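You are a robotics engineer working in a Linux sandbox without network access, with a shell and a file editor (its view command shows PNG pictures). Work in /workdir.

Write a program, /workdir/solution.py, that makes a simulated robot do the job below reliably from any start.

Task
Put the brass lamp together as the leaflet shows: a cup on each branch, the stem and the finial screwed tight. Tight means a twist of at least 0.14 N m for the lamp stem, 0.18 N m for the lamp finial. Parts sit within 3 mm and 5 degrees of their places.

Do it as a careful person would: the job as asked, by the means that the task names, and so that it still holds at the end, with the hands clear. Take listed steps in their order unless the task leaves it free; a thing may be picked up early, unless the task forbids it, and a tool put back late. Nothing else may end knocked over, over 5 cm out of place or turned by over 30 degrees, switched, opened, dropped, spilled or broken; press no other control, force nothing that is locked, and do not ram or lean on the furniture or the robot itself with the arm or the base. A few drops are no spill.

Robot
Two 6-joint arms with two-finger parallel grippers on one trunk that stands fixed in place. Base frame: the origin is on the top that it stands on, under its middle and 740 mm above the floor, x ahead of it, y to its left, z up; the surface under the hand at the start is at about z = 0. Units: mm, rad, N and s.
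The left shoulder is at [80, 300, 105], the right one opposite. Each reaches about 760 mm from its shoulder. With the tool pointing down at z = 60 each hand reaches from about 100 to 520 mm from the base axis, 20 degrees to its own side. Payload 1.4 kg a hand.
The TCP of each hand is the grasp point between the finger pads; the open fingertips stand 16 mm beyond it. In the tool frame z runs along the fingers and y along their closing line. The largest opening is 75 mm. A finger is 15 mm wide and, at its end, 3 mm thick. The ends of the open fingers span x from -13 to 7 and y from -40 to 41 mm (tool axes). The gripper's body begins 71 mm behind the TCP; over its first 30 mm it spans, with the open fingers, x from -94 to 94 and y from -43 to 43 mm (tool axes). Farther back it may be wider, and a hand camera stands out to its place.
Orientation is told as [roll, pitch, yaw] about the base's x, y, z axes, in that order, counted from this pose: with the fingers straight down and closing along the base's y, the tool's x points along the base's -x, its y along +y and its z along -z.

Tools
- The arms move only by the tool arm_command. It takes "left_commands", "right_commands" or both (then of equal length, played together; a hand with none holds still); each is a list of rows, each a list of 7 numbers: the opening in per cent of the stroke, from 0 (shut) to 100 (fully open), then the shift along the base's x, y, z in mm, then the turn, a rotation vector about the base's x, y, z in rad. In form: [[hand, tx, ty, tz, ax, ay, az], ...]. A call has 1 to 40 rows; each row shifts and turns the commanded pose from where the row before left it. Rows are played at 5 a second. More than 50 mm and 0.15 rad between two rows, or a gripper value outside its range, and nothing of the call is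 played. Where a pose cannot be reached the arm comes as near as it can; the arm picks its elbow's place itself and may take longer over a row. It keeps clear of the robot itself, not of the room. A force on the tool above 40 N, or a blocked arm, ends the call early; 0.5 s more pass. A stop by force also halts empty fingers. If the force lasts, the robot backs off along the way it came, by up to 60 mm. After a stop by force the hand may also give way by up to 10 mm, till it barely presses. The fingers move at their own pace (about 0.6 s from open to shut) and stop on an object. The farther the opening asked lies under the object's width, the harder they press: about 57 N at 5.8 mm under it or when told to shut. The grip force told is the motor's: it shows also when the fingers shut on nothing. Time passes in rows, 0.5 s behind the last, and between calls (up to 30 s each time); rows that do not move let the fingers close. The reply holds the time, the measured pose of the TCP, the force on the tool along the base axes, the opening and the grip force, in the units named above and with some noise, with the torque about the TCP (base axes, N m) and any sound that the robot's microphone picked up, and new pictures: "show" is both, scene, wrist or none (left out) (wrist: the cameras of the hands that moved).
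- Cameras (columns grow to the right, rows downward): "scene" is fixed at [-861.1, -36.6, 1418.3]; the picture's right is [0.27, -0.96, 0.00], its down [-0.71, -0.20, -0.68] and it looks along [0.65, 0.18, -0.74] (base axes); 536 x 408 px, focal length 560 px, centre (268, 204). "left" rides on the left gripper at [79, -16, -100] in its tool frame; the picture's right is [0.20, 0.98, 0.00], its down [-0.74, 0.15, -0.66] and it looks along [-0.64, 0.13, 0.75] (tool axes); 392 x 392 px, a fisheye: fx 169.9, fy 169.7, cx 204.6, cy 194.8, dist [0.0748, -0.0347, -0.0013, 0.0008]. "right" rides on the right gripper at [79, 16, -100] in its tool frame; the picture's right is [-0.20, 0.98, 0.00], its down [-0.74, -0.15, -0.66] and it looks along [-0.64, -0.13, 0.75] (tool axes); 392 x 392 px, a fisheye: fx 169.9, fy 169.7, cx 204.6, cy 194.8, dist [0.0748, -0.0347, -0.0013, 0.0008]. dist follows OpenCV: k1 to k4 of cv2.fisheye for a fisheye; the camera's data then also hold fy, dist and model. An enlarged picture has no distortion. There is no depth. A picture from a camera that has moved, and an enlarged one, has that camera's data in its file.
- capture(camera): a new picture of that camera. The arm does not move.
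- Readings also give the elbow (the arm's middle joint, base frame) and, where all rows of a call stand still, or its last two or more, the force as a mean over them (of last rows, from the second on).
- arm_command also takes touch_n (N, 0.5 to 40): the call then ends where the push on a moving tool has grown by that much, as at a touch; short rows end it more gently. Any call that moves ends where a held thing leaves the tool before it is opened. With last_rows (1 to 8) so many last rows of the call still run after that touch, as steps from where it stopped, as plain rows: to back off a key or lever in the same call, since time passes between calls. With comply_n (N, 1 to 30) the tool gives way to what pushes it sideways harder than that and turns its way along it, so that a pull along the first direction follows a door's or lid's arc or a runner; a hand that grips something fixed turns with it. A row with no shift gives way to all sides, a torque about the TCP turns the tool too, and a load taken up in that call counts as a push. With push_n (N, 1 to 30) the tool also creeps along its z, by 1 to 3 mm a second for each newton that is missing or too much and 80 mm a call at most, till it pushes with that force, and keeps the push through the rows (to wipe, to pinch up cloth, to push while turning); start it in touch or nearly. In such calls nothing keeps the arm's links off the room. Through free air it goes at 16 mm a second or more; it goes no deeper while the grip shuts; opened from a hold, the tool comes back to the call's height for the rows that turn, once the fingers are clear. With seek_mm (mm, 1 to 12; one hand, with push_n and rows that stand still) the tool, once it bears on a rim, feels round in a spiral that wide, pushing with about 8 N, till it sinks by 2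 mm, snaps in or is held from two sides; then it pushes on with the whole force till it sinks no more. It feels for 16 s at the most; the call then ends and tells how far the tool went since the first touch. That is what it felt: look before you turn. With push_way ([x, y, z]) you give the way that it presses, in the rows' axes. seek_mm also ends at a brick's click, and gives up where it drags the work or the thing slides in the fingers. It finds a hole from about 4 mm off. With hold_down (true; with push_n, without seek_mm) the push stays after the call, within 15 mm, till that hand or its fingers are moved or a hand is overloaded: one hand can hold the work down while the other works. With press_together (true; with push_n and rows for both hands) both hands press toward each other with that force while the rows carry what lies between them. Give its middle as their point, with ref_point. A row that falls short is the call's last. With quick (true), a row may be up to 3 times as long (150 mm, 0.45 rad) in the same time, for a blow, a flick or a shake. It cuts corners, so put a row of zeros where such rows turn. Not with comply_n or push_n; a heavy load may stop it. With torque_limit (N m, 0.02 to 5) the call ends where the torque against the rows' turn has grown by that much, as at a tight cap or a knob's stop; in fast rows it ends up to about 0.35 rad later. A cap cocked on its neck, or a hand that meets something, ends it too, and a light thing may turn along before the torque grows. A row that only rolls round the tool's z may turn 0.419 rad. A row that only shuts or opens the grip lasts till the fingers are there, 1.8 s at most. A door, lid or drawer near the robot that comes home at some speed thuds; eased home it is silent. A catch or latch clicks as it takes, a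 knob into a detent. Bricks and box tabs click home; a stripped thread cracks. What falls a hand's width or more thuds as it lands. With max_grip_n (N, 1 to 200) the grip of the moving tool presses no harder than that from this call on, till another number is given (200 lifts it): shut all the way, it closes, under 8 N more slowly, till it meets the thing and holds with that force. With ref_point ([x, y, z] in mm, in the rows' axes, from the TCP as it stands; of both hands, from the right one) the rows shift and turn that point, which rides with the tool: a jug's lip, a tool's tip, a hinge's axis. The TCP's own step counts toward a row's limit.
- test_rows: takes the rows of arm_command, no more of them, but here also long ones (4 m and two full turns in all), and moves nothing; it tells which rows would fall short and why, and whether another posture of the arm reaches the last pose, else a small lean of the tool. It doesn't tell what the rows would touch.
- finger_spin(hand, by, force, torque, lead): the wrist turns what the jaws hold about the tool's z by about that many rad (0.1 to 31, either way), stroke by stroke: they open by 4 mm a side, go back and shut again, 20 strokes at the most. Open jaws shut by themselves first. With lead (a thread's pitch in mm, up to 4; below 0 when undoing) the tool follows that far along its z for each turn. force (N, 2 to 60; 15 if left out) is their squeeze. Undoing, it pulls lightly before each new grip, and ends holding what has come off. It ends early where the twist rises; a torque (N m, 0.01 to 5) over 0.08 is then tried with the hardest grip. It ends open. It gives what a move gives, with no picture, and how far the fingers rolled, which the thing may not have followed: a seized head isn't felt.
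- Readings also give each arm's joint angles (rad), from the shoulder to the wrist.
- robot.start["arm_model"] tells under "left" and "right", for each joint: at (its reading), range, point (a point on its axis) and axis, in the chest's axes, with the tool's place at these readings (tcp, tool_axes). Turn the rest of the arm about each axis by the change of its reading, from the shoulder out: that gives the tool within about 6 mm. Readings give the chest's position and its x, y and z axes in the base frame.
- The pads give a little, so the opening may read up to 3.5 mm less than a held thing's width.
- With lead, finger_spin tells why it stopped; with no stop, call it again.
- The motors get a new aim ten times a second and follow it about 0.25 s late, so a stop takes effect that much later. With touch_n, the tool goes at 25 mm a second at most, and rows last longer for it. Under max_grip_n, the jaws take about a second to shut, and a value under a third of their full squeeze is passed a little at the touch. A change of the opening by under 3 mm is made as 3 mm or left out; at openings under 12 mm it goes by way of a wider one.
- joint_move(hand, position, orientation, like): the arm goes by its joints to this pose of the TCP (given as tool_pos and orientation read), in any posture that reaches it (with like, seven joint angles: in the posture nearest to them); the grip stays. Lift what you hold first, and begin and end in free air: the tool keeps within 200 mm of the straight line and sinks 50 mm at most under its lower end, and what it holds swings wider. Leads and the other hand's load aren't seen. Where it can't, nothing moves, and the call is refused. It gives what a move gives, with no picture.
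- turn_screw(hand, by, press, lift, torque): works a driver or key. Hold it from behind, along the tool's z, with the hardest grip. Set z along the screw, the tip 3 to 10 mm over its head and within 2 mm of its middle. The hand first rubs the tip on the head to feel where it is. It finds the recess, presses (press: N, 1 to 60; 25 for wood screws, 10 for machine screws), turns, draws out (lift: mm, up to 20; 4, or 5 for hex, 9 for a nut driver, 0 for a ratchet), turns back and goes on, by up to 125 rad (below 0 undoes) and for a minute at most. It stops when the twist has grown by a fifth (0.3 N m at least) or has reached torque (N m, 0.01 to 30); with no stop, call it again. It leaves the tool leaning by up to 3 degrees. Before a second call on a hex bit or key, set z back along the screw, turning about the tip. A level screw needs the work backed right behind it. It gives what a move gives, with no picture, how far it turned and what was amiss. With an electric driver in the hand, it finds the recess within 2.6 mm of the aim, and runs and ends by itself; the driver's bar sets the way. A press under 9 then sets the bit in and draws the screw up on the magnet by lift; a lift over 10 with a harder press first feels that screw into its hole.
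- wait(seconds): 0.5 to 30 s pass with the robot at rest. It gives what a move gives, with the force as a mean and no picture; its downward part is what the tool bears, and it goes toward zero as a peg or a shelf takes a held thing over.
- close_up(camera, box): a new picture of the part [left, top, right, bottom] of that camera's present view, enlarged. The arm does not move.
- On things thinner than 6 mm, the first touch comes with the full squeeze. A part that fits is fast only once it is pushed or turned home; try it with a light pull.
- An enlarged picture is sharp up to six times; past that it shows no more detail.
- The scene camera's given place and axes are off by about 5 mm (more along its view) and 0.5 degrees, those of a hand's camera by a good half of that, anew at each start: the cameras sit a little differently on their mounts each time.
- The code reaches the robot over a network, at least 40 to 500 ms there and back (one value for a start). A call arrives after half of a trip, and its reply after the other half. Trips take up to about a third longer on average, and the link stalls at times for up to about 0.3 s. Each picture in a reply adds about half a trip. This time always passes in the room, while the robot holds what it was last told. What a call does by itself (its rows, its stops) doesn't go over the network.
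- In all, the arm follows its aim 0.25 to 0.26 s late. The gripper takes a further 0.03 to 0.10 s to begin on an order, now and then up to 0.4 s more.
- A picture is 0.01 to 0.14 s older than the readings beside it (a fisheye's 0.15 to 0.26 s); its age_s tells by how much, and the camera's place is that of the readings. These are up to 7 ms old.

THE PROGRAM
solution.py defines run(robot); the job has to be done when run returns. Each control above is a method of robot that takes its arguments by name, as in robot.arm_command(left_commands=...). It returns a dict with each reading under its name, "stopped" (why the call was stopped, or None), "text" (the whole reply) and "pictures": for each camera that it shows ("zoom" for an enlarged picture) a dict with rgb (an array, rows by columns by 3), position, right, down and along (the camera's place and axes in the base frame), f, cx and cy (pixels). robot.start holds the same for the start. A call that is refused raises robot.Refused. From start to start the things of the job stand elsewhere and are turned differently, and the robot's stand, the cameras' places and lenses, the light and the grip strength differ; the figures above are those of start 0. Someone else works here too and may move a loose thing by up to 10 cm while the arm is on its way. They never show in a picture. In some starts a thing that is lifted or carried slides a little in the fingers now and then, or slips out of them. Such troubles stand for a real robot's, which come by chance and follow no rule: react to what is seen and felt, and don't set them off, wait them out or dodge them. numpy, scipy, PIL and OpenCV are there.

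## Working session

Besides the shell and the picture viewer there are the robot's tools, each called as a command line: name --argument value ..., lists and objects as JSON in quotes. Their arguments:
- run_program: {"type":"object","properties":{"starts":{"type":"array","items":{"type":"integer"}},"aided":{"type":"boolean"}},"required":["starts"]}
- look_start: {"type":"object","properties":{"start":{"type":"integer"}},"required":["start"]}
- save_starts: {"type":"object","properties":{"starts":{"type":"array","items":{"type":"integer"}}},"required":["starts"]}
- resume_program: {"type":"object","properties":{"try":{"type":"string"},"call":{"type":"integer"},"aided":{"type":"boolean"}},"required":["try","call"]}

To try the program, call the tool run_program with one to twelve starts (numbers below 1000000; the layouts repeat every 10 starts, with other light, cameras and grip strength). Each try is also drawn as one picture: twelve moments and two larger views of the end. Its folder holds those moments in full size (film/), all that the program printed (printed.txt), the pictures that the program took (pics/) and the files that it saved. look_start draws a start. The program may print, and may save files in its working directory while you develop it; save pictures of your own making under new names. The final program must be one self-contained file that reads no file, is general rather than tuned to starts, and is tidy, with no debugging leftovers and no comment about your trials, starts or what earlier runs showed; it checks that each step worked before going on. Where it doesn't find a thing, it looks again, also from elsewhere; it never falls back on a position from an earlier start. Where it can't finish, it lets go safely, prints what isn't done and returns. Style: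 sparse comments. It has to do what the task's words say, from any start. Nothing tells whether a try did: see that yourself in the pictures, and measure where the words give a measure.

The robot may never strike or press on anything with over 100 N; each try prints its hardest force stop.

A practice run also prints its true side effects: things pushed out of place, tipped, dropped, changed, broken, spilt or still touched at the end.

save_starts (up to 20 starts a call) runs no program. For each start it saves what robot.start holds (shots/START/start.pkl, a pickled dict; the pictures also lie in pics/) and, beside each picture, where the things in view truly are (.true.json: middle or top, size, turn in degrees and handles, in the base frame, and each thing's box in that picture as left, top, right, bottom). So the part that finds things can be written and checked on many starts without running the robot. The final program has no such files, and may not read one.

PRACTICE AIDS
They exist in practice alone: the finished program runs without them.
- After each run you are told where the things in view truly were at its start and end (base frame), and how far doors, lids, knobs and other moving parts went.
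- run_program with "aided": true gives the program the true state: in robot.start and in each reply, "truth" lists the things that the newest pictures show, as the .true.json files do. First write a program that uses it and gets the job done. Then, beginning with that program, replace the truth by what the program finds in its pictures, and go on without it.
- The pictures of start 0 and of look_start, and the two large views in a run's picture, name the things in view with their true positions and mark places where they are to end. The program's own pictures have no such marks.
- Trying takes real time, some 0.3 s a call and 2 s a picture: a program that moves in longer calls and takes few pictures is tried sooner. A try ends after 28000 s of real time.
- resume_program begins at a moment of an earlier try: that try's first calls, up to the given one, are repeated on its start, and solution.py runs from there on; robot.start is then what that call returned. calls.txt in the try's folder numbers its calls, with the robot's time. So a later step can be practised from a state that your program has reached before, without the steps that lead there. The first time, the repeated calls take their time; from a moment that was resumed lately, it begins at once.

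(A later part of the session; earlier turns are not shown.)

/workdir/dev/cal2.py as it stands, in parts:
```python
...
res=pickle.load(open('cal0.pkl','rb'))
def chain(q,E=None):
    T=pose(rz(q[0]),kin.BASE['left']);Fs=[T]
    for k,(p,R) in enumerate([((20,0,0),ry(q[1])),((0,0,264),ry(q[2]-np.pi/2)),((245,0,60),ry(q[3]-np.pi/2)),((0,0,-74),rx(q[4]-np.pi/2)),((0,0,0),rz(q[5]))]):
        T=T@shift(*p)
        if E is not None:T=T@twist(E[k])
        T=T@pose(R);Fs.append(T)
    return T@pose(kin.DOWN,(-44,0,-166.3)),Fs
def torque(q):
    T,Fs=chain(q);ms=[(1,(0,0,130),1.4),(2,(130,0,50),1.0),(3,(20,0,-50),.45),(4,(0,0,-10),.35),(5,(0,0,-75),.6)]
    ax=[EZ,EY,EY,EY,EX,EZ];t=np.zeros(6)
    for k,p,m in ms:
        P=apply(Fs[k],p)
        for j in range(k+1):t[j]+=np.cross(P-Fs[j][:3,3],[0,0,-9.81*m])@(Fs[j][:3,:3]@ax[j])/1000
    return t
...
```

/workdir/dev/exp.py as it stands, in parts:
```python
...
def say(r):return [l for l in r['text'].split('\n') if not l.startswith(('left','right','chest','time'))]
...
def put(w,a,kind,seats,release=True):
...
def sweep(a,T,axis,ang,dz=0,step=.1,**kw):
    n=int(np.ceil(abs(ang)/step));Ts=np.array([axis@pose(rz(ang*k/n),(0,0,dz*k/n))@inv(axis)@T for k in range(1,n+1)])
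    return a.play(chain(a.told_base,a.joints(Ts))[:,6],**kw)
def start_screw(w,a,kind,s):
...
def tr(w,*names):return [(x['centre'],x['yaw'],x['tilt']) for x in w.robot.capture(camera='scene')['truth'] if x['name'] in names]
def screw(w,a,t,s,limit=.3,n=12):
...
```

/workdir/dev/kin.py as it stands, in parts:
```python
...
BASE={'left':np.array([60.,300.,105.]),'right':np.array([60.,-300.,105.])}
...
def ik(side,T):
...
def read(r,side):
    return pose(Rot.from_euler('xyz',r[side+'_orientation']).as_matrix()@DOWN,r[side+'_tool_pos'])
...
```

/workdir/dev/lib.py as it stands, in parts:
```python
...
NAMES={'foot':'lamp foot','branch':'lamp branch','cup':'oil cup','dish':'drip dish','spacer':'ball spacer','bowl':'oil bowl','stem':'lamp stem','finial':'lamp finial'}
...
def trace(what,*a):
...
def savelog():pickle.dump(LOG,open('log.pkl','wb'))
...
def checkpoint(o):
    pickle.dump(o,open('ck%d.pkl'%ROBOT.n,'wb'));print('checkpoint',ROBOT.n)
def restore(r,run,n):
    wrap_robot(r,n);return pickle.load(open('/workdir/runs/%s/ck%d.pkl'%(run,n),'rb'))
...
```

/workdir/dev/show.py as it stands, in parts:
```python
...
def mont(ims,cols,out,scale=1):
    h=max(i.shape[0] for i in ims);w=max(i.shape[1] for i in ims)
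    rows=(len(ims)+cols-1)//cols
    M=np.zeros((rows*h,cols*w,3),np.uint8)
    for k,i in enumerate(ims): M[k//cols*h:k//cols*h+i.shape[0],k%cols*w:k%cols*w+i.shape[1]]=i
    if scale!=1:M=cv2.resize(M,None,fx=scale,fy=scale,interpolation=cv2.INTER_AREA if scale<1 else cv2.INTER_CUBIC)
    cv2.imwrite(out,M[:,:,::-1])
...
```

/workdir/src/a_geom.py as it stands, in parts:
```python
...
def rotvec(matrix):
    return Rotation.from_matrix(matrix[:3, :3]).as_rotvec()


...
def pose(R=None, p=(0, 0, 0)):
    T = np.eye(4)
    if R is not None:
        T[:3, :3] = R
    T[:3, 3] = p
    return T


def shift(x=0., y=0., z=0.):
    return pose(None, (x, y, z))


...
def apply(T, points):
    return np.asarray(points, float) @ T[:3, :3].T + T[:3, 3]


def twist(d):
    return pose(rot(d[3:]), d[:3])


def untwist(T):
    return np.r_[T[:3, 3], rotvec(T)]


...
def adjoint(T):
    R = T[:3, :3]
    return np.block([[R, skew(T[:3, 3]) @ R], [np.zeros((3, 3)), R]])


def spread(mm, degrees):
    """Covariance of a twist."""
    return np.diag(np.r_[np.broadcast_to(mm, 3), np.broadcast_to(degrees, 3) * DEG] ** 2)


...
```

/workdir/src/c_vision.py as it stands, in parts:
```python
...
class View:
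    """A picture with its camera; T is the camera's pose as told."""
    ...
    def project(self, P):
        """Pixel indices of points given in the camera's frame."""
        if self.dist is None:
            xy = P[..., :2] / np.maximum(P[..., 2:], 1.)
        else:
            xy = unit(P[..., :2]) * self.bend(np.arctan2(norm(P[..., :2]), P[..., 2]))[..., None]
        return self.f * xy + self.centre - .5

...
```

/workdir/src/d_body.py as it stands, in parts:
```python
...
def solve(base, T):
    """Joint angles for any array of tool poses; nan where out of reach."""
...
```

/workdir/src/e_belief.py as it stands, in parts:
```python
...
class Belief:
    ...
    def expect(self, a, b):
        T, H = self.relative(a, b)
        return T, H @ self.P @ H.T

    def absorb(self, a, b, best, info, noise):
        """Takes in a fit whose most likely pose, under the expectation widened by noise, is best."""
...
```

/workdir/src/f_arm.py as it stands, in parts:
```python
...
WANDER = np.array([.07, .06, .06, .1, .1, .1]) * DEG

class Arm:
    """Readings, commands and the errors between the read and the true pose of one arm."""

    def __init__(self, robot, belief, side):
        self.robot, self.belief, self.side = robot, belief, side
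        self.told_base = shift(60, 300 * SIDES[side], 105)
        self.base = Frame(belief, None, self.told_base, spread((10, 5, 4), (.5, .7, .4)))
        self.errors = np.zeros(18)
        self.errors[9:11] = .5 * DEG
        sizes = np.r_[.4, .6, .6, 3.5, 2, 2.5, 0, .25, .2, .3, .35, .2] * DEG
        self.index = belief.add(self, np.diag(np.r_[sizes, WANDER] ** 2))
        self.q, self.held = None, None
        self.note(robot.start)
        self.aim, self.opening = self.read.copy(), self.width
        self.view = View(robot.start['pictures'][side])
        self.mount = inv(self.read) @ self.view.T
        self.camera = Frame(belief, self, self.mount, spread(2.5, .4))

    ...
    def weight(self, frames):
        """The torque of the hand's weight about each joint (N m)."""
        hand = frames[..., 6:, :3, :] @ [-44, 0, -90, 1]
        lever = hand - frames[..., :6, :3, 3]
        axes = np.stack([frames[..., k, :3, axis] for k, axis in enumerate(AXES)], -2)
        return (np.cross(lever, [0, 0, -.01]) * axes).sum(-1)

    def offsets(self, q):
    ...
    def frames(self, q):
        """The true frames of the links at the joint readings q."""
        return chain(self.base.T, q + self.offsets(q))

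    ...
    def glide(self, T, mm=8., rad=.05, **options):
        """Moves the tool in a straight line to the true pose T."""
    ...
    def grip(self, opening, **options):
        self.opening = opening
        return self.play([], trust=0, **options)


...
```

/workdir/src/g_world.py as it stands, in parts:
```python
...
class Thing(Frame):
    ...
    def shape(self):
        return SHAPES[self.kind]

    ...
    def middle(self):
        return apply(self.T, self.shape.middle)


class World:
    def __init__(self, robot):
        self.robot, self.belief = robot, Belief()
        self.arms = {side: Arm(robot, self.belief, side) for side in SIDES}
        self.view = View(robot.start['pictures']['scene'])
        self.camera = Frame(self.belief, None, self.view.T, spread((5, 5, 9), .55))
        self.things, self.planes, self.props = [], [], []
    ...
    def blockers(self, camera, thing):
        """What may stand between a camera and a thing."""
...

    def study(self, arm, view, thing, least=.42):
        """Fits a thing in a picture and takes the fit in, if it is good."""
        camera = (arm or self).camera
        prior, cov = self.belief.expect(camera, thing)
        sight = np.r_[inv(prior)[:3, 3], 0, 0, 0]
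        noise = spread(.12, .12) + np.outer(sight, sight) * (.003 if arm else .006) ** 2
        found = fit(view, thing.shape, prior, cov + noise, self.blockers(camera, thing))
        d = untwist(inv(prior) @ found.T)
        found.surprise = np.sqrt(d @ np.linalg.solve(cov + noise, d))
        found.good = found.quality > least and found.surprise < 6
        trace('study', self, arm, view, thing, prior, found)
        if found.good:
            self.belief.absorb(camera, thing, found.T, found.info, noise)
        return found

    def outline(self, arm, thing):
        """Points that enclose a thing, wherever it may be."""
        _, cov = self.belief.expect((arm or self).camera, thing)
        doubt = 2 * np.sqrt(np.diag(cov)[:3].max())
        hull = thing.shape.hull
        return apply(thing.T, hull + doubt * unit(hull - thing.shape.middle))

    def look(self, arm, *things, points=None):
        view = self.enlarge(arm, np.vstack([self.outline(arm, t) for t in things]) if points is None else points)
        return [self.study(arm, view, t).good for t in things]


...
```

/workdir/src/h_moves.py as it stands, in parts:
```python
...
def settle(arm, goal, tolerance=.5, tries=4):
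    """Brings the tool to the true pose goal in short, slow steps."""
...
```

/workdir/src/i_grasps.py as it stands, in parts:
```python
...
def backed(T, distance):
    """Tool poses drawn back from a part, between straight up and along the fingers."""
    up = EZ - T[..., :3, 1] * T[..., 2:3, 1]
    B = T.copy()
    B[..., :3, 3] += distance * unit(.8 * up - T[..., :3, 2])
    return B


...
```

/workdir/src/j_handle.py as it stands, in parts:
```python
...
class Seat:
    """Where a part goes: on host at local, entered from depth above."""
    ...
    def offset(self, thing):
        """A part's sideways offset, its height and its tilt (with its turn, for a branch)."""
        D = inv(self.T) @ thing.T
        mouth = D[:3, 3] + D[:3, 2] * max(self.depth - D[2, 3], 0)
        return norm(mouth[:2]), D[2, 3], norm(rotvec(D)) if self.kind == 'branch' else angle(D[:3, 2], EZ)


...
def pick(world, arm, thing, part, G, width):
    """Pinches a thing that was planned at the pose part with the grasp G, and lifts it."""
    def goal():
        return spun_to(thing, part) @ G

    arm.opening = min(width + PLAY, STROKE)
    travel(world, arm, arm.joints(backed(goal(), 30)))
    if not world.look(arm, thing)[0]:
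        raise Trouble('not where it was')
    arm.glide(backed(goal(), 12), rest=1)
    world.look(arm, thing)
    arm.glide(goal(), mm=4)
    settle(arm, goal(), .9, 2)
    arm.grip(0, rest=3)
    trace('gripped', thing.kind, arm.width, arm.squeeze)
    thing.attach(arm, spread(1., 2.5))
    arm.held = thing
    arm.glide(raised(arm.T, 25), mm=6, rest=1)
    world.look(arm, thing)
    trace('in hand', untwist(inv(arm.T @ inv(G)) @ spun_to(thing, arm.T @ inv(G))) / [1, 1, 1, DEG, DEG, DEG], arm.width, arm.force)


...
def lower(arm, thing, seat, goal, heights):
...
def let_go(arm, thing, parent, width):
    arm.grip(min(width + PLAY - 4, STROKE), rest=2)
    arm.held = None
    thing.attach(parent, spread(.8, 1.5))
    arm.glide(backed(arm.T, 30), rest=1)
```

View /workdir/view/a.png

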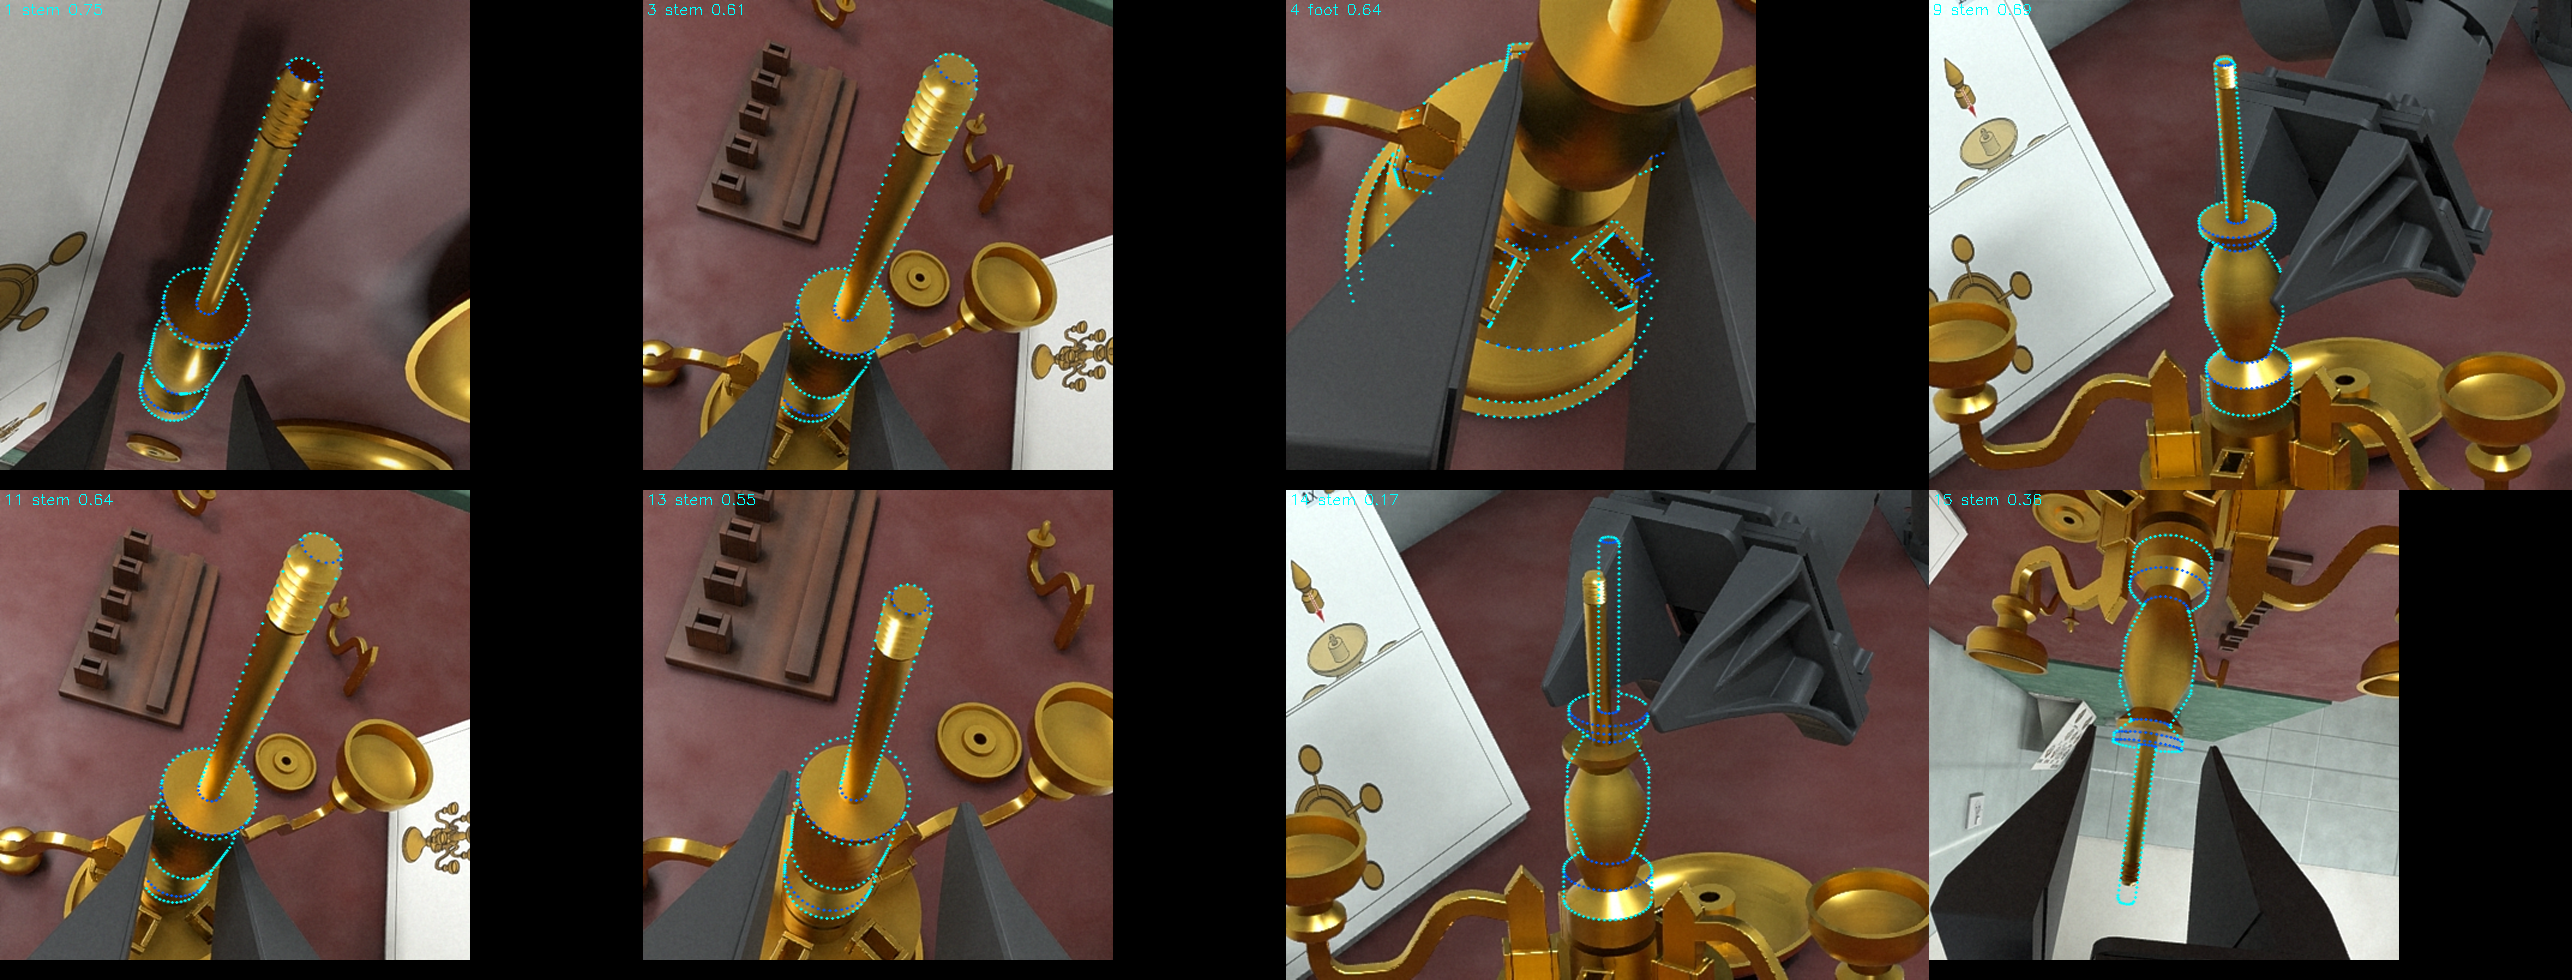

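```bash
cd /workdir
cat > solution.py <<'E'
import sys
sys.path.insert(0,'/workdir/dev')
from exp import *
def run(robot):
  try:job(robot)
  finally:savelog()
def job(robot):
    w,s,t,G,width,span=restore(robot,'013_start8',246);a=w.arms['left']
    for limit in (.3,.3,.5,.8,1.3):
        T0=s.T@G;settle(a,T0,.6,2);a.grip(0,rest=3);q0=a.read.copy();print('limit',limit,a.torque)
        for k in range(8):
            st=sweep(a,s.T@pose(rz(-k*.06))@G,s.T,-.06,step=.03,trust=0,rest=2,torque_limit=limit)
            print('  ',k,st and st[:30],round(rotvec(a.read[:3,:3]@q0[:3,:3].T)[2]/DEG,1),a.force,a.torque,a.width,say(a.reply)[1:])
            if st or -a.torque[2]>limit:break
        a.grip(width+14,rest=2);print(tr(w,'lamp stem','lamp foot'))
E
```

```text
(no output)
```

resume_program --try "013_start8" --call 246 --aided true

```text
start 8: the program ran to its end; ended at 446 s after 42 calls; force stops 0; side effects: none; picture: runs/014_start8/film.png
truly, at the start (base frame, mm): lamp foot middle [344.0, 216.0, 60.0], turned 137.0 degrees; lamp branch middle [652.0, 345.0, 21.0], turned 66.0 degrees; oil cup middle [192.0, 261.0, 16.0], turned -113.0 degrees; lamp branch middle [373.0, 353.0, 21.0], turned 132.0 degrees; oil cup middle [-34.0, 148.0, 16.0], turned -26.0 degrees; lamp branch middle [449.0, 302.0, 21.0], turned 39.0 degrees; oil cup middle [140.0, -12.0, 16.0], turned 55.0 degrees; lamp branch middle [615.0, 607.0, 21.0], turned -64.0 degrees; oil cup middle [162.0, 131.0, 16.0], turned 170.0 degrees; lamp branch middle [180.0, 377.0, 21.0], turned 114.0 degrees; oil cup middle [197.0, -104.0, 16.0], turned -78.0 degrees; drip dish middle [518.0, 270.0, 5.0], turned 71.0 degrees; ball spacer middle [281.0, 307.0, 11.0],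 turned -102.0 degrees; oil bowl middle [276.0, 57.0, 11.0], turned 51.0 degrees; lamp stem middle [386.0, 38.0, 14.0], turned -122.0 degrees; lamp finial middle [274.0, 435.0, 13.0], turned -2.0 degrees
truly, at the end (base frame, mm): lamp foot middle [336.0, 216.0, 60.0], turned 125.0 degrees; lamp branch middle [652.0, 345.0, 21.0], turned 66.0 degrees; oil cup middle [192.0, 261.0, 16.0], turned -113.0 degrees; lamp branch middle [295.0, 274.0, 112.0], turned 125.0 degrees; lamp branch middle [403.0, 193.0, 112.0], turned -19.0 degrees; oil cup middle [438.0, 181.0, 138.0], turned 114.0 degrees; lamp branch middle [615.0, 607.0, 21.0], turned -64.0 degrees; oil cup middle [162.0, 131.0, 16.0], turned 170.0 degrees; lamp branch middle [180.0, 377.0, 21.0], turned 114.0 degrees; oil cup middle [274.0, 304.0, 138.0], turned -20.0 degrees; drip dish middle [518.0, 270.0, 5.0], turned 71.0 degrees; ball spacer middle [281.0, 307.0, 11.0], turned -102.0 degrees; oil bowl middle [276.0, 57.0, 11.0], turned 51.0 degrees; lamp stem middle [336.0, 216.0, 179.0], turned -153.0 degrees; lamp finial middle [274.0, 435.0, 13.0], turned -2.0 degrees; furniture polish can middle [205.0, -403.0, 98.0], turned -135.0 degrees
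limit 0.3 [-0.07 -0.22 -0.09]
   0 stopped in row 3 (left hand):  -1.2 [-0.1  1.7  0.1] [ 0.04 -0.23 -0.16] 27.4 []
[([344.0, 216.0, 60.0], 137.0, 0), ([344.0, 216.0, 179.0], -140.0, 0)]
limit 0.3 [-0.09 -0.03 -0.06]
   0 stopped in row 3 (left hand):  -1.0 [-1.4  2.8  0.3] [-0.13 -0.17 -0.23] 28.1 []
[([344.0, 216.0, 60.0], 137.0, 0), ([344.0, 216.0, 179.0], -140.0, 0)]
limit 0.5 [-0.18 -0.03 -0.21]
   0 None -2.6 [ 2.83 -3.24 -1.3 ] [0.13 0.03 0.19] 27.7 []
   1 None -5.8 [ 2.58 -3.21 -0.58] [0.07 0.03 0.23] 27.7 []
   2 None -9.0 [ 4.29 -3.4  -2.9 ] [0.11 0.04 0.36] 27.4 []
   3 None -12.3 [ 3.57 -1.62 -4.99] [ 0.15 -0.1   0.41] 27.4 []
   4 None -15.6 [ 4.01 -1.26 -6.54] [ 0.1  -0.15  0.35] 27.4 []
   5 None -19.4 [ 4.89 -4.13 -2.61] [0.26 0.   0.38] 27.4 []
   6 None -22.5 [ 3.86 -5.1  -1.48] [ 0.31 -0.27  0.43] 27.0 []
   7 None -26.6 [ 4.36 -3.67 -2.89] [ 0.35 -0.01  0.31] 26.2 []
[([340.0, 214.0, 60.0], 132.0, 0), ([340.0, 214.0, 179.0], -146.0, 0)]
limit 0.8 [-0.08 -0.25 -0.08]
   0 stopped in row 3 (left hand):  -1.7 [-1.5  1.6  0.6] [-0.06 -0.2  -0.2 ] 26.2 []
[([340.0, 213.0, 60.0], 132.0, 0), ([340.0, 213.0, 179.0], -146.0, 0)]
limit 1.3 [ 0.11 -0.04  0.05]
   0 None -2.8 [ 1.99 -4.31  0.17] [0.22 0.09 0.43] 26.2 []
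   1 None -6.1 [-0.91 -6.05  2.22] [0.38 0.2  0.59] 26.6 []
   2 None -9.5 [-2.23 -5.17  0.35] [ 0.32 -0.28  0.31] 26.2 []
   3 None -12.3 [-4.16 -2.91 -0.22] [ 0.19 -0.55  0.34] 26.2 []
   4 None -15.4 [-1.74 -2.6   0.96] [ 0.12 -0.14  0.43] 26.6 []
   5 None -18.8 [-1.53 -2.85  1.31] [0.09 0.   0.45] 26.2 []
   6 None -22.9 [-1.37 -3.46  0.99] [ 0.22 -0.16  0.3 ] 26.2 []
   7 None -25.7 [ 1.16 -3.99  0.59] [0.31 0.05 0.41] 25.8 []
[([336.0, 216.0, 60.0], 125.0, 0), ([336.0, 216.0, 179.0], -153.0, 0)]
```

```bash
cd /workdir
cat dev/cal0.py dev/cal2.py; ls -la dev/*.pkl runs/006_start8
```

```text
from lib import *
import kin,pickle,sys
from geo1 import hand_cov
res={}
for st in ('8','21','36'):
    L=pickle.load(open(f'/workdir/runs/006_start{st}/log.pkl','rb'))
    s=L[0][1];t=[t for t in s['truth'] if t['name']=='lamp foot'][0]
    F=pose(rz(t['yaw']*DEG),np.array(t['centre'])*[1,1,0])
    rows=[];Ms=[]
    for tag,r in L:
        if tag=='jmove':
            last=r;rows.append(dict(qc=r['qcmd'],q=kin.joints(r,'left'),T=kin.read(r,'left'),j=r.get('j'),F=r['left_contact_force'],M=r['left_wrist_torque']))
        if tag=='hfoot':
            v=View(r['pictures']['zoom']);T=inv(v.T)@F
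            Ms.append(inv(kin.read(last,'left'))@v.T)
            f=fit(v,SHAPES['foot'],T,hand_cov(T,8,3.5),tries=4)
            f=refine(v,SHAPES['foot'],f.T,f.T,hand_cov(T,8,3.5))
            rows[-1].update(cam=v.T,true=F@inv(f.T),quality=f.quality,info=f.info,CF=f.T)
    M=np.median(Ms,0);print(st,M[:3],np.array([r['quality'] for r in rows if 'cam' in r]))
    res[st]=rows,M
pickle.dump(res,open('cal0.pkl','wb'))
from lib import *
import kin,pickle
from scipy.optimize import least_squares
res=pickle.load(open('cal0.pkl','rb'))
def chain(q,E=None):
    T=pose(rz(q[0]),kin.BASE['left']);Fs=[T]
    for k,(p,R) in enumerate([((20,0,0),ry(q[1])),((0,0,264),ry(q[2]-np.pi/2)),((245,0,60),ry(q[3]-np.pi/2)),((0,0,-74),rx(q[4]-np.pi/2)),((0,0,0),rz(q[5]))]):
        T=T@shift(*p)
        if E is not None:T=T@twist(E[k])
        T=T@pose(R);Fs.append(T)
    return T@pose(kin.DOWN,(-44,0,-166.3)),Fs
def torque(q):
    T,Fs=chain(q);ms=[(1,(0,0,130),1.4),(2,(130,0,50),1.0),(3,(20,0,-50),.45),(4,(0,0,-10),.35),(5,(0,0,-75),.6)]
    ax=[EZ,EY,EY,EY,EX,EZ];t=np.zeros(6)
    for k,p,m in ms:
        P=apply(Fs[k],p)
        for j in range(k+1):t[j]+=np.cross(P-Fs[j][:3,3],[0,0,-9.81*m])@(Fs[j][:3,:3]@ax[j])/1000
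    return t
for st,(rows,M) in res.items():
    u,_,v=np.linalg.svd(M[:3,:3]);M[:3,:3]=u@v
    A=[r for r in rows[:30] if r['quality']>.6]
    for p,r in zip(rows,rows[1:]):r['dir']=np.sign(r['qc']-p['qc'])
    rows[0]['dir']=np.zeros(6)
    for r in A:r['qr']=kin.ik('left',r['cam']@inv(M));r['tq']=torque(r['qr'])
    for name,use in [('off+cam+base',()),('+grav',('g',)),('+dir',('d',)),('+grav+dir',('g','d')),('+links',('l',)),('+scale',('s',)),('+grav+dir+links',('g','d','l')),('all',('g','d','l','s'))]:
        def pred(x,r):
            q=r['qr']+x[:6]
            if 'g' in use:q=q+x[18:24]*r['tq']
            if 'd' in use:q=q+x[24:30]*r['dir']
            if 's' in use:q=q+x[60:66]*(r['qr']-[0,0,1.5,1.3,1.57,0])
            T=chain(q,x[30:60].reshape(5,6) if 'l' in use else None)[0]
            B=shift(*kin.BASE['left'])
            return B@twist(x[6:12])@inv(B)@T@M@twist(x[12:18])
        def err(x,r):
            W=r['true']@inv(M);E=pred(x,r)@inv(M);return np.r_[W[:3,3]-E[:3,3],rotvec(W[:3,:3]@E[:3,:3].T)/DEG]
        sg=np.r_[[.05]*6,[5]*3,[.02]*3,[4]*3,[.02]*3,[.02]*6,[.01]*6,np.tile([2,2,2,.02,.02,.02],5),[.02]*6]
        s=least_squares(lambda y:np.r_[np.concatenate([err(y*sg,r)*[1,1,1,5,5,5] for r in A]),y*.7],np.zeros(66),max_nfev=8);x=s.x*sg
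        e=np.array([err(x,r) for r in A]);print(st,name,len(A),'rms',np.sqrt((e**2).mean(0)))
        if name in('+grav+dir','all'):print('   off',x[:6]/DEG,'base',x[6:9],x[9:12]/DEG,'cam',x[12:15],x[15:18]/DEG,'\n   g',x[18:24]/DEG,'d',x[24:30]/DEG,'s',x[60:66]/DEG)
        if name=='all':print(x[30:60].reshape(5,6)/[1,1,1,DEG,DEG,DEG])
-rw-r--r-- 1 agent agent    288335 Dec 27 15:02 dev/cal0.pkl
-rw-r--r-- 1 agent agent 131989528 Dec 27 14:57 dev/geo0.pkl

runs/006_start8:
total 41768
drwxr-xr-x  4 agent agent     4096 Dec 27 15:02 .
drwxr-xr-x 30 agent agent     4096 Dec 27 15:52 ..
-rw-r--r--  1 agent agent     4104 Jan  1  1970 calls.txt
drwxr-xr-x  2 agent agent     4096 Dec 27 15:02 film
-rw-r--r--  1 agent agent  1228770 Jan  1  1970 film.png
-rw-r--r--  1 agent agent 41512217 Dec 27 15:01 log.pkl
drwxr-xr-x  2 agent agent     4096 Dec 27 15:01 pics
-rw-r--r--  1 agent agent        0 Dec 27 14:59 printed.txt
-rw-r--r--  1 agent agent     2590 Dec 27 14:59 solution.py
```

```bash
cd /workdir/dev; export OMP_NUM_THREADS=1; cat > cal3.py <<'E'
exec(open('cal2.py').read().split('for st,')[0])
def lump(q):
    T,Fs=chain(q);P=apply(T,[-44,0,-90]);ax=[EZ,EY,EY,EY,EX,EZ]
    return np.array([np.cross(P-Fs[j][:3,3],[0,0,-.01])@(Fs[j][:3,:3]@ax[j]) for j in range(6)])
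for st,(rows,M) in res.items():
    u,_,v=np.linalg.svd(M[:3,:3]);M[:3,:3]=u@v
    A=[r for r in rows[:30] if r['quality']>.6]
    for p,r in zip(rows,rows[1:]):r['dir']=np.sign(r['qc']-p['qc'])
    rows[0]['dir']=np.zeros(6)
    for r in A:r['qr']=kin.ik('left',r['cam']@inv(M));r['tq']=torque(r['qr']);r['lq']=lump(r['qr'])
    for use in ['','l','g','gd','gs','gsd']:
        def pred(x,r):
            q=r['qr']+x[:6]
            if 'g' in use:q=q+x[18:24]*r['tq']
            if 'l' in use:q=q+x[18:24]*r['lq']
            if 'd' in use:q=q+x[24:30]*r['dir']
            if 's' in use:q=q+x[30:36]*np.tanh(r['tq']/.03)
            B=shift(*kin.BASE['left'])
            return B@twist(x[6:12])@inv(B)@chain(q)[0]@M@twist(x[12:18])
        def err(x,r):
            W=r['true']@inv(M);E=pred(x,r)@inv(M);return np.r_[W[:3,3]-E[:3,3],rotvec(W[:3,:3]@E[:3,:3].T)/DEG]
        sg=np.r_[[.05]*6,[5]*3,[.02]*3,[4]*3,[.02]*3,[.02]*6,[.01]*6,[.01]*6]
        s=least_squares(lambda y:np.r_[np.concatenate([err(y*sg,r)*[1,1,1,5,5,5] for r in A]),y*.7],np.zeros(36),max_nfev=8);x=s.x*sg
        e=np.array([err(x,r) for r in A]);print(st,use.ljust(3),len(A),'rms',np.sqrt((e**2).mean(0)),'g',x[19:24]/DEG,*(['d',x[24:30]/DEG] if 'd' in use else []),*(['s',x[33:36]/DEG] if 's' in use else []))
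E
time python cal3.py
```

```text
8     27 rms [0.42 0.55 0.3  0.1  0.11 0.15] g [0. 0. 0. 0. 0.]
8 l   27 rms [0.36 0.5  0.22 0.08 0.09 0.14] g [0.1  0.01 0.47 0.65 0.  ]
8 g   27 rms [0.35 0.5  0.22 0.08 0.08 0.14] g [0.03 0.05 0.54 0.99 0.  ]
8 gd  27 rms [0.35 0.36 0.23 0.07 0.08 0.11] g [ 0.04 -0.01  0.5   0.69 -0.  ] d [-0.08 -0.02  0.01 -0.01 -0.02 -0.06]
8 gs  27 rms [0.35 0.49 0.22 0.08 0.08 0.14] g [0.03 0.04 0.48 0.94 0.  ] s [0.05 0.04 0.  ]
8 gsd 27 rms [0.34 0.36 0.23 0.08 0.07 0.11] g [ 0.03 -0.03  0.43  0.72 -0.  ] d [-0.08 -0.02  0.01 -0.02 -0.02 -0.06] s [0.05 0.   0.  ]
21     26 rms [0.45 0.74 0.49 0.14 0.13 0.13] g [0. 0. 0. 0. 0.]
21 l   26 rms [0.32 0.69 0.33 0.1  0.08 0.13] g [ 0.21 -0.09  0.45  0.13  0.  ]
21 g   26 rms [0.34 0.7  0.34 0.1  0.08 0.13] g [ 0.06 -0.02  0.51  0.26  0.  ]
21 gd  26 rms [0.35 0.53 0.31 0.1  0.08 0.1 ] g [0.06 0.07 0.41 0.55 0.  ] d [-0.1  -0.01 -0.02 -0.03 -0.03  0.02]
21 gs  26 rms [0.34 0.63 0.35 0.1  0.07 0.13] g [ 0.06  0.    0.37  0.05 -0.  ] s [0.13 0.08 0.  ]
21 gsd 26 rms [0.34 0.47 0.32 0.1  0.07 0.1 ] g [0.05 0.08 0.31 0.31 0.  ] d [-0.1  -0.01 -0.01 -0.02 -0.03  0.02] s [0.12 0.1  0.  ]
36     27 rms [0.37 0.47 0.31 0.11 0.06 0.11] g [0. 0. 0. 0. 0.]
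36 l   27 rms [0.37 0.46 0.26 0.07 0.06 0.11] g [ 0.12 -0.02  0.36  0.48  0.  ]
36 g   27 rms [0.37 0.45 0.28 0.07 0.06 0.11] g [ 0.04 -0.02  0.44  0.77  0.  ]
36 gd  27 rms [0.29 0.36 0.28 0.06 0.06 0.1 ] g [ 0.03 -0.04  0.39  0.85 -0.  ] d [-0.07 -0.02 -0.01 -0.01 -0.03 -0.02]
36 gs  27 rms [0.38 0.45 0.28 0.07 0.05 0.11] g [ 0.04 -0.02  0.44  0.53 -0.  ] s [0.09 0.04 0.  ]
36 gsd 27 rms [0.31 0.35 0.28 0.05 0.05 0.1 ] g [ 0.03 -0.04  0.39  0.52 -0.  ] d [-0.07 -0.02 -0.01 -0.01 -0.03 -0.02] s [0.09 0.05 0.  ]
real	0m14.409s
user	0m14.268s
sys	0m0.068s
```

```bash
cd /workdir; python - <<'E'
s=open('src/f_arm.py').read()
s=s.replace('''        """The torque of the hand's weight about each joint (N m)."""
        hand = frames[..., 6:, :3, :] @ [-44, 0, -90, 1]
        lever = hand - frames[..., :6, :3, 3]
        axes = np.stack([frames[..., k, :3, axis] for k, axis in enumerate(AXES)], -2)
        return (np.cross(lever, [0, 0, -.01]) * axes).sum(-1)
''','''        """The torque of the hand's weight and its load about each joint (N m)."""
        mass = np.array([-44, 0, -90, 1.]) + self.load * np.array([0, 0, 0, 1])
        lever = frames[..., 6:, :3, :] @ mass - mass[3] * frames[..., :6, :3, 3]
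        axes = np.stack([frames[..., k, :3, axis] for k, axis in enumerate(AXES)], -2)
        return (np.cross(lever, [0, 0, -.01]) * axes).sum(-1)

    def loosen(self, factor):
        part = slice(self.index.stop - 6, self.index.stop)
        self.belief.P[part, part] += factor * np.diag(WANDER ** 2)
''')
s=s.replace("self.q, self.held = None, None","self.q, self.held, self.load = None, None, 0.")
s=s.replace("class Arm:\n","class Arm:\n")
open('src/f_arm.py','w').write(s)
s=open('src/g_world.py').read()
a=s.index('    def study(');b=s.index('    def outline(')
s=s[:a]+'''    def study(self, arm, view, thing, least=.42):
        """Fits a thing in a picture and takes the fit in, if it is good."""
        camera = (arm or self).camera
        others = self.blockers(camera, thing)
        for again in (False, True):
            prior, cov = self.belief.expect(camera, thing)
            sight = np.r_[inv(prior)[:3, 3], 0, 0, 0]
            noise = spread(.12, .15) + np.outer(sight, sight) * (.003 if arm else .006) ** 2
            found = fit(view, thing.shape, prior, cov + noise, others)
            d = untwist(inv(prior) @ found.T)
            found.surprise = np.sqrt(d @ np.linalg.solve(cov + noise, d))
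            found.good = found.quality > least
            trace('study', self, arm, view, thing, prior, found)
            if again or not found.good or found.surprise < 3.5:
                break
            for mover in {arm, thing.parent} & set(self.arms.values()):
                mover.loosen(found.surprise ** 2 / 4)
            thing.loosen(thing.freedom(.1 * found.surprise, .15 * found.surprise))
        if found.good:
            self.belief.absorb(camera, thing, found.T, found.info, noise)
        return found

'''+s[b:]
s=s.replace('''        return apply(self.T, self.shape.middle)
''','''        return apply(self.T, self.shape.middle)

    def freedom(self, mm, degrees):
        """The covariance of a small move; a thing on the table stays on it."""
        if self.parent:
            return spread(mm, degrees)
        A = adjoint(inv(self.T) @ shift(*self.middle))
        return A @ spread((mm, mm, .02 * mm), (.02 * degrees, .02 * degrees, degrees)) @ A.T
''')
open('src/g_world.py','w').write(s)
s=open('src/b_parts.py').read()
s=s.replace("\n\nLEAFLET","\nMASS = dict(branch=.05, cup=.12, dish=.12, spacer=.12, bowl=.28, stem=.37, finial=.13)\nLEAFLET")
open('src/b_parts.py','w').write(s)
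s=open('src/j_handle.py').read()
s=s.replace("    arm.held = thing\n","    arm.held, arm.load = thing, MASS[thing.kind]\n").replace("    arm.held = None\n","    arm.held, arm.load = None, 0.\n")
open('src/j_handle.py','w').write(s)
E
cat > solution.py <<'E'
import sys
sys.path.insert(0,'/workdir/dev')
from exp import *
def run(robot):
  try:job(robot)
  finally:savelog()
def job(robot):
    Arm.load=0.
    w,s,t,G,width,span=restore(robot,'013_start8',246);a=w.arms['left'];stem=t
    a.glide(backed(a.T,30))
    for kind,z,depth in (('dish',75.7,63.1),('spacer',85.7,53.1),('bowl',107.7,31.1)):
        s=Seat(kind,stem,shift(0,0,z),depth)
        t,s,goal,G,width=put(w,a,kind,[s],False)
        lower(a,t,s,goal,[depth-6,3,-1]);w.look(a,t);w.look(None,t)
        let_go(a,t,s.host,width);w.look(a,t);w.look(None,t);print('final',np.round(s.offset(t),2),tr(w,NAMES[kind]))
        checkpoint((w,stem))
    s=Seat('finial',stem,shift(0,0,129.8),9)
    t,goal,width,span=start_screw(w,a,'finial',s)
    checkpoint((w,stem,s,t,goal(0),width,span))
    lower(a,t,s,goal,[5,2.])
    let_go(a,t,stem,width);t.loosen(spread((0,0,3),0));w.look(a,t);w.look(None,t);print(np.round(s.offset(t),2))
    checkpoint((w,s,t))
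    screw(w,a,t,s,.25)
E
```

```text
(no output)
```

resume_program --try "013_start8" --call 246 --aided true

```text
start 8: the program crashed; ended at 432 s after 33 calls; force stops 0; side effects: none; picture: runs/015_start8/film.png
truly, at the start (base frame, mm): lamp foot middle [344.0, 216.0, 60.0], turned 137.0 degrees; lamp branch middle [652.0, 345.0, 21.0], turned 66.0 degrees; oil cup middle [192.0, 261.0, 16.0], turned -113.0 degrees; lamp branch middle [373.0, 353.0, 21.0], turned 132.0 degrees; oil cup middle [-34.0, 148.0, 16.0], turned -26.0 degrees; lamp branch middle [449.0, 302.0, 21.0], turned 39.0 degrees; oil cup middle [140.0, -12.0, 16.0], turned 55.0 degrees; lamp branch middle [615.0, 607.0, 21.0], turned -64.0 degrees; oil cup middle [162.0, 131.0, 16.0], turned 170.0 degrees; lamp branch middle [180.0, 377.0, 21.0], turned 114.0 degrees; oil cup middle [197.0, -104.0, 16.0], turned -78.0 degrees; drip dish middle [518.0, 270.0, 5.0], turned 71.0 degrees; ball spacer middle [281.0, 307.0, 11.0], turned -102.0 degrees; oil bowl middle [276.0, 57.0, 11.0], turned 51.0 degrees; lamp stem middle [386.0, 38.0, 14.0], turned -122.0 degrees; lamp finial middle [274.0, 435.0, 13.0], turned -2.0 degrees
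truly, at the end (base frame, mm): lamp foot middle [344.0, 216.0, 60.0], turned 137.0 degrees; lamp branch middle [652.0, 345.0, 21.0], turned 66.0 degrees; oil cup middle [192.0, 261.0, 16.0], turned -113.0 degrees; lamp branch middle [293.0, 264.0, 112.0], turned 137.0 degrees; lamp branch middle [414.0, 208.0, 112.0], turned -7.0 degrees; oil cup middle [451.0, 203.0, 138.0], turned 125.0 degrees; lamp branch middle [615.0, 607.0, 21.0], turned -64.0 degrees; oil cup middle [162.0, 131.0, 16.0], turned 170.0 degrees; lamp branch middle [180.0, 377.0, 21.0], turned 114.0 degrees; oil cup middle [265.0, 290.0, 138.0], turned -8.0 degrees; drip dish middle [344.0, 217.0, 189.0], turned 61.0 degrees; ball spacer middle [281.0, 307.0, 11.0], turned -102.0 degrees; oil bowl middle [276.0, 57.0, 11.0], turned 51.0 degrees; lamp stem middle [344.0, 216.0, 179.0], turned -140.0 degrees; lamp finial middle [274.0, 435.0, 13.0], turned -2.0 degrees; furniture polish can middle [205.0, -403.0, 98.0], turned -135.0 degrees
== dish [518. 270.   5.] 20.242326335276175 0.4631378650665283
q [-0.05  0.29  2.03  0.04  1.5  -0.07] [-0.27 -0.41  1.93  0.84  1.52 -0.02] G [ 8.36  0.   17.1 ] [ 0.6  -0.23 -0.77]
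gripped dish 57.0 50.3
in hand [-0.59  0.11  0.13 -0.11 -0.    0.  ] 57.0 [ 1.5 -0.1 -1.8]
 [5] scene sees dish q0.66 n202 s5.1  [-14.1  -2.6  -6.4] [ 0.  -0.3 -0. ]
lined up (np.float64(0.012781931684315061), np.float64(64.82529693462214), np.float64(0.0014691124678000655))
lowered 57.1 None [ 0.88 57.33  0.  ] [ 1.9  0.  -0.1] [-0.01  0.02  0.  ]
lowered 3 None [0.73 2.09 0.  ] [ 0.4 -0.7 -0.1] [ 0.04  0.06 -0.01]
lowered -1 None [0.32 0.33 0.01] [0.  0.1 3.6] [0.1  0.14 0.01]
 [15] scene sees dish q0.62 n188 s4.6  [-14.   -3.2  -7.6] [ 0.1 -0.  -0.1]
final [ 0.89 -0.13  0.01] [([344.0, 217.0, 189.0], 61.0, 0)]
checkpoint 279
== spacer [281. 307.  11.] -inf 0.36929893493652344
Traceback (most recent call last):
  File "solution.py", line 5, in run
    try:job(robot)
        ~~~^^^^^^^
  File "solution.py", line 13, in job
    t,s,goal,G,width=put(w,a,kind,[s],False)
    ^^^^^^^^^^^^^^^^
TypeError: cannot unpack non-iterable NoneType object
```

```bash
cd /workdir; cat dev/data.py; python - <<'E'
import pickle,json,glob
for n in range(10):
    s=pickle.load(open(f'shots/{n}/start.pkl','rb'))
    T={}
    for k in (n,n+10):
        for f in glob.glob(f'shots/{k}/pics/*.true.json'):
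            j=json.load(open(f))
            for t in (j if isinstance(j,list) else j.get('things',j)):T[(t['name'],tuple(t['centre']))]=t
    for k in (20+n,):
        L=pickle.load(open(f'runs/005_start{k}/log.pkl','rb'))
        for tag,r in L:
            for t in r.get('truth',[]):T[(t['name'],tuple(t['centre']))]=t
    print(n,len(T),[(k[0],k[1],t['yaw'],t['tilt'],t['size']) for k,t in T.items() if k[0] in('branch holder','furniture polish can') or (k[0]=='lamp branch' and k[1][2]!=21)],{k[0] for k in T}-{'lamp foot','lamp branch','oil cup','drip dish','ball spacer','oil bowl','lamp stem','lamp finial','branch holder','furniture polish can'})
    json.dump(list(T.values()),open(f'dev/layout{n}.json','w'))
E
```

```text
import pickle,glob,numpy as np
from kin import *
def zooms(name,runs=None):
    out=[]
    for d in runs or ['/workdir/runs/004_start8']+sorted(glob.glob('/workdir/runs/005_*')):
        L=pickle.load(open(d+'/log.pkl','rb'))
        sc=[r for t,r in L if t=='move' and 'scene' in r.get('pictures',{})][0]
        tr=[t for t in sc['truth'] if t['name']==name]
        zs=[r['pictures']['zoom'] for t,r in L if t==name]
        for z in zs:
            def off(t):
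                d=np.array(t['centre'])-z['position'];return np.hypot(z['f']*(d@z['right'])/(d@z['along'])+z['cx']-268,z['f']*(d@z['down'])/(d@z['along'])+z['cy']-204)
            out.append((d.split('start')[-1],z,min(tr,key=off)))
    return out
0 17 [] {'lid'}
1 17 [('furniture polish can', (205.0, -403.0, 98.0), -135.0, 0, [57.0, 57.0, 195.0])] set()
2 16 [] set()
3 17 [('lamp branch', (595.0, 280.0, 9.0), -167.0, 95, [94.0, 22.0, 52.0]), ('furniture polish can', (276.0, -474.0, 98.0), -135.0, 0, [57.0, 57.0, 195.0])] set()
4 16 [] set()
5 16 [('lamp branch', (530.0, 455.0, 34.0), -109.0, 0, [94.0, 22.0, 52.0])] set()
6 17 [('lamp branch', (240.0, 342.0, 29.0), 172.0, 8, [94.0, 22.0, 52.0]), ('branch holder', (270.0, 320.0, 13.0), -90.0, 0, [210.0, 110.0, 26.0])] set()
7 17 [('branch holder', (488.0, 389.0, 13.0), -135.0, 0, [210.0, 110.0, 26.0]), ('lamp branch', (565.0, 420.0, 33.0), -157.0, 4, [94.0, 22.0, 52.0])] set()
8 16 [] set()
9 18 [('branch holder', (488.0, 389.0, 13.0), -135.0, 0, [210.0, 110.0, 26.0])] {'lid'}
```

```bash
cd /workdir/dev; export OMP_NUM_THREADS=1; cat > mos.py <<'E'
from lib import *
def mosaic_of(st):
    L=pickle.load(open(f'/workdir/runs/005_start{st}/log.pkl','rb'))
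    sc=[r for t,r in L if t=='move' and 'scene' in r.get('pictures',{})][0]
    v=View(sc['pictures']['scene']);k=3;img=np.zeros((v.h*k,v.w*k,3),np.uint8)
    for t,r in L:
        if t=='tile':
            z=View(r['pictures']['zoom']);s=v.f*k/z.f
            M=np.c_[np.eye(2)*s,v.centre*k-z.centre*s+.5*s-.5]
            cv2.warpAffine(z.rgb,M,img.shape[1::-1],img,cv2.INTER_LINEAR,cv2.BORDER_TRANSPARENT)
    p=dict(sc['pictures']['scene'],rgb=img,f=v.f*k,cx=v.centre[0]*k,cy=v.centre[1]*k)
    return View(p),sc,L
if __name__=='__main__':
    from show import mont
    ims=[]
    for st in (25,26,27,29):
        v,sc,L=mosaic_of(st);c={25:(488,389,0),26:(270,320,0),27:(488,389,0),29:(488,389,0)}[st]
        u=v.project(apply(inv(v.T),c)).astype(int);a=np.maximum(u-[200,150],0);ims.append(v.rgb[a[1]:a[1]+300,a[0]:a[0]+400].copy())
    v,sc,L=mosaic_of(21);u=v.project(apply(inv(v.T),(205,-403,100))).astype(int);a=np.maximum(u-[200,150],0);ims.append(v.rgb[a[1]:a[1]+300,a[0]:a[0]+400].copy())
    v,sc,L=mosaic_of(23);u=v.project(apply(inv(v.T),(276,-474,100))).astype(int);a=np.maximum(u-[200,150],0);ims.append(v.rgb[a[1]:a[1]+300,a[0]:a[0]+400].copy())
    mont(ims,3,'/workdir/view/a.png')
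E
python mos.py; grep -h '"lid"' -A3 layout0.json | python -c "
import json,sys
print([t for t in json.load(open('layout0.json'))+json.load(open('layout9.json')) if t['name']=='lid'])"
```

```text
[{'name': 'lid', 'centre': [205.0, -474.0, 190.0], 'size': [57.0, 57.0, 52.0], 'yaw': -135.0, 'tilt': 0, 'foot_top_z': [164.0, 216.0]}, {'name': 'lid', 'centre': [205.0, -474.0, 190.0], 'size': [57.0, 57.0, 52.0], 'yaw': -135.0, 'tilt': 0, 'foot_top_z': [164.0, 216.0]}]
```

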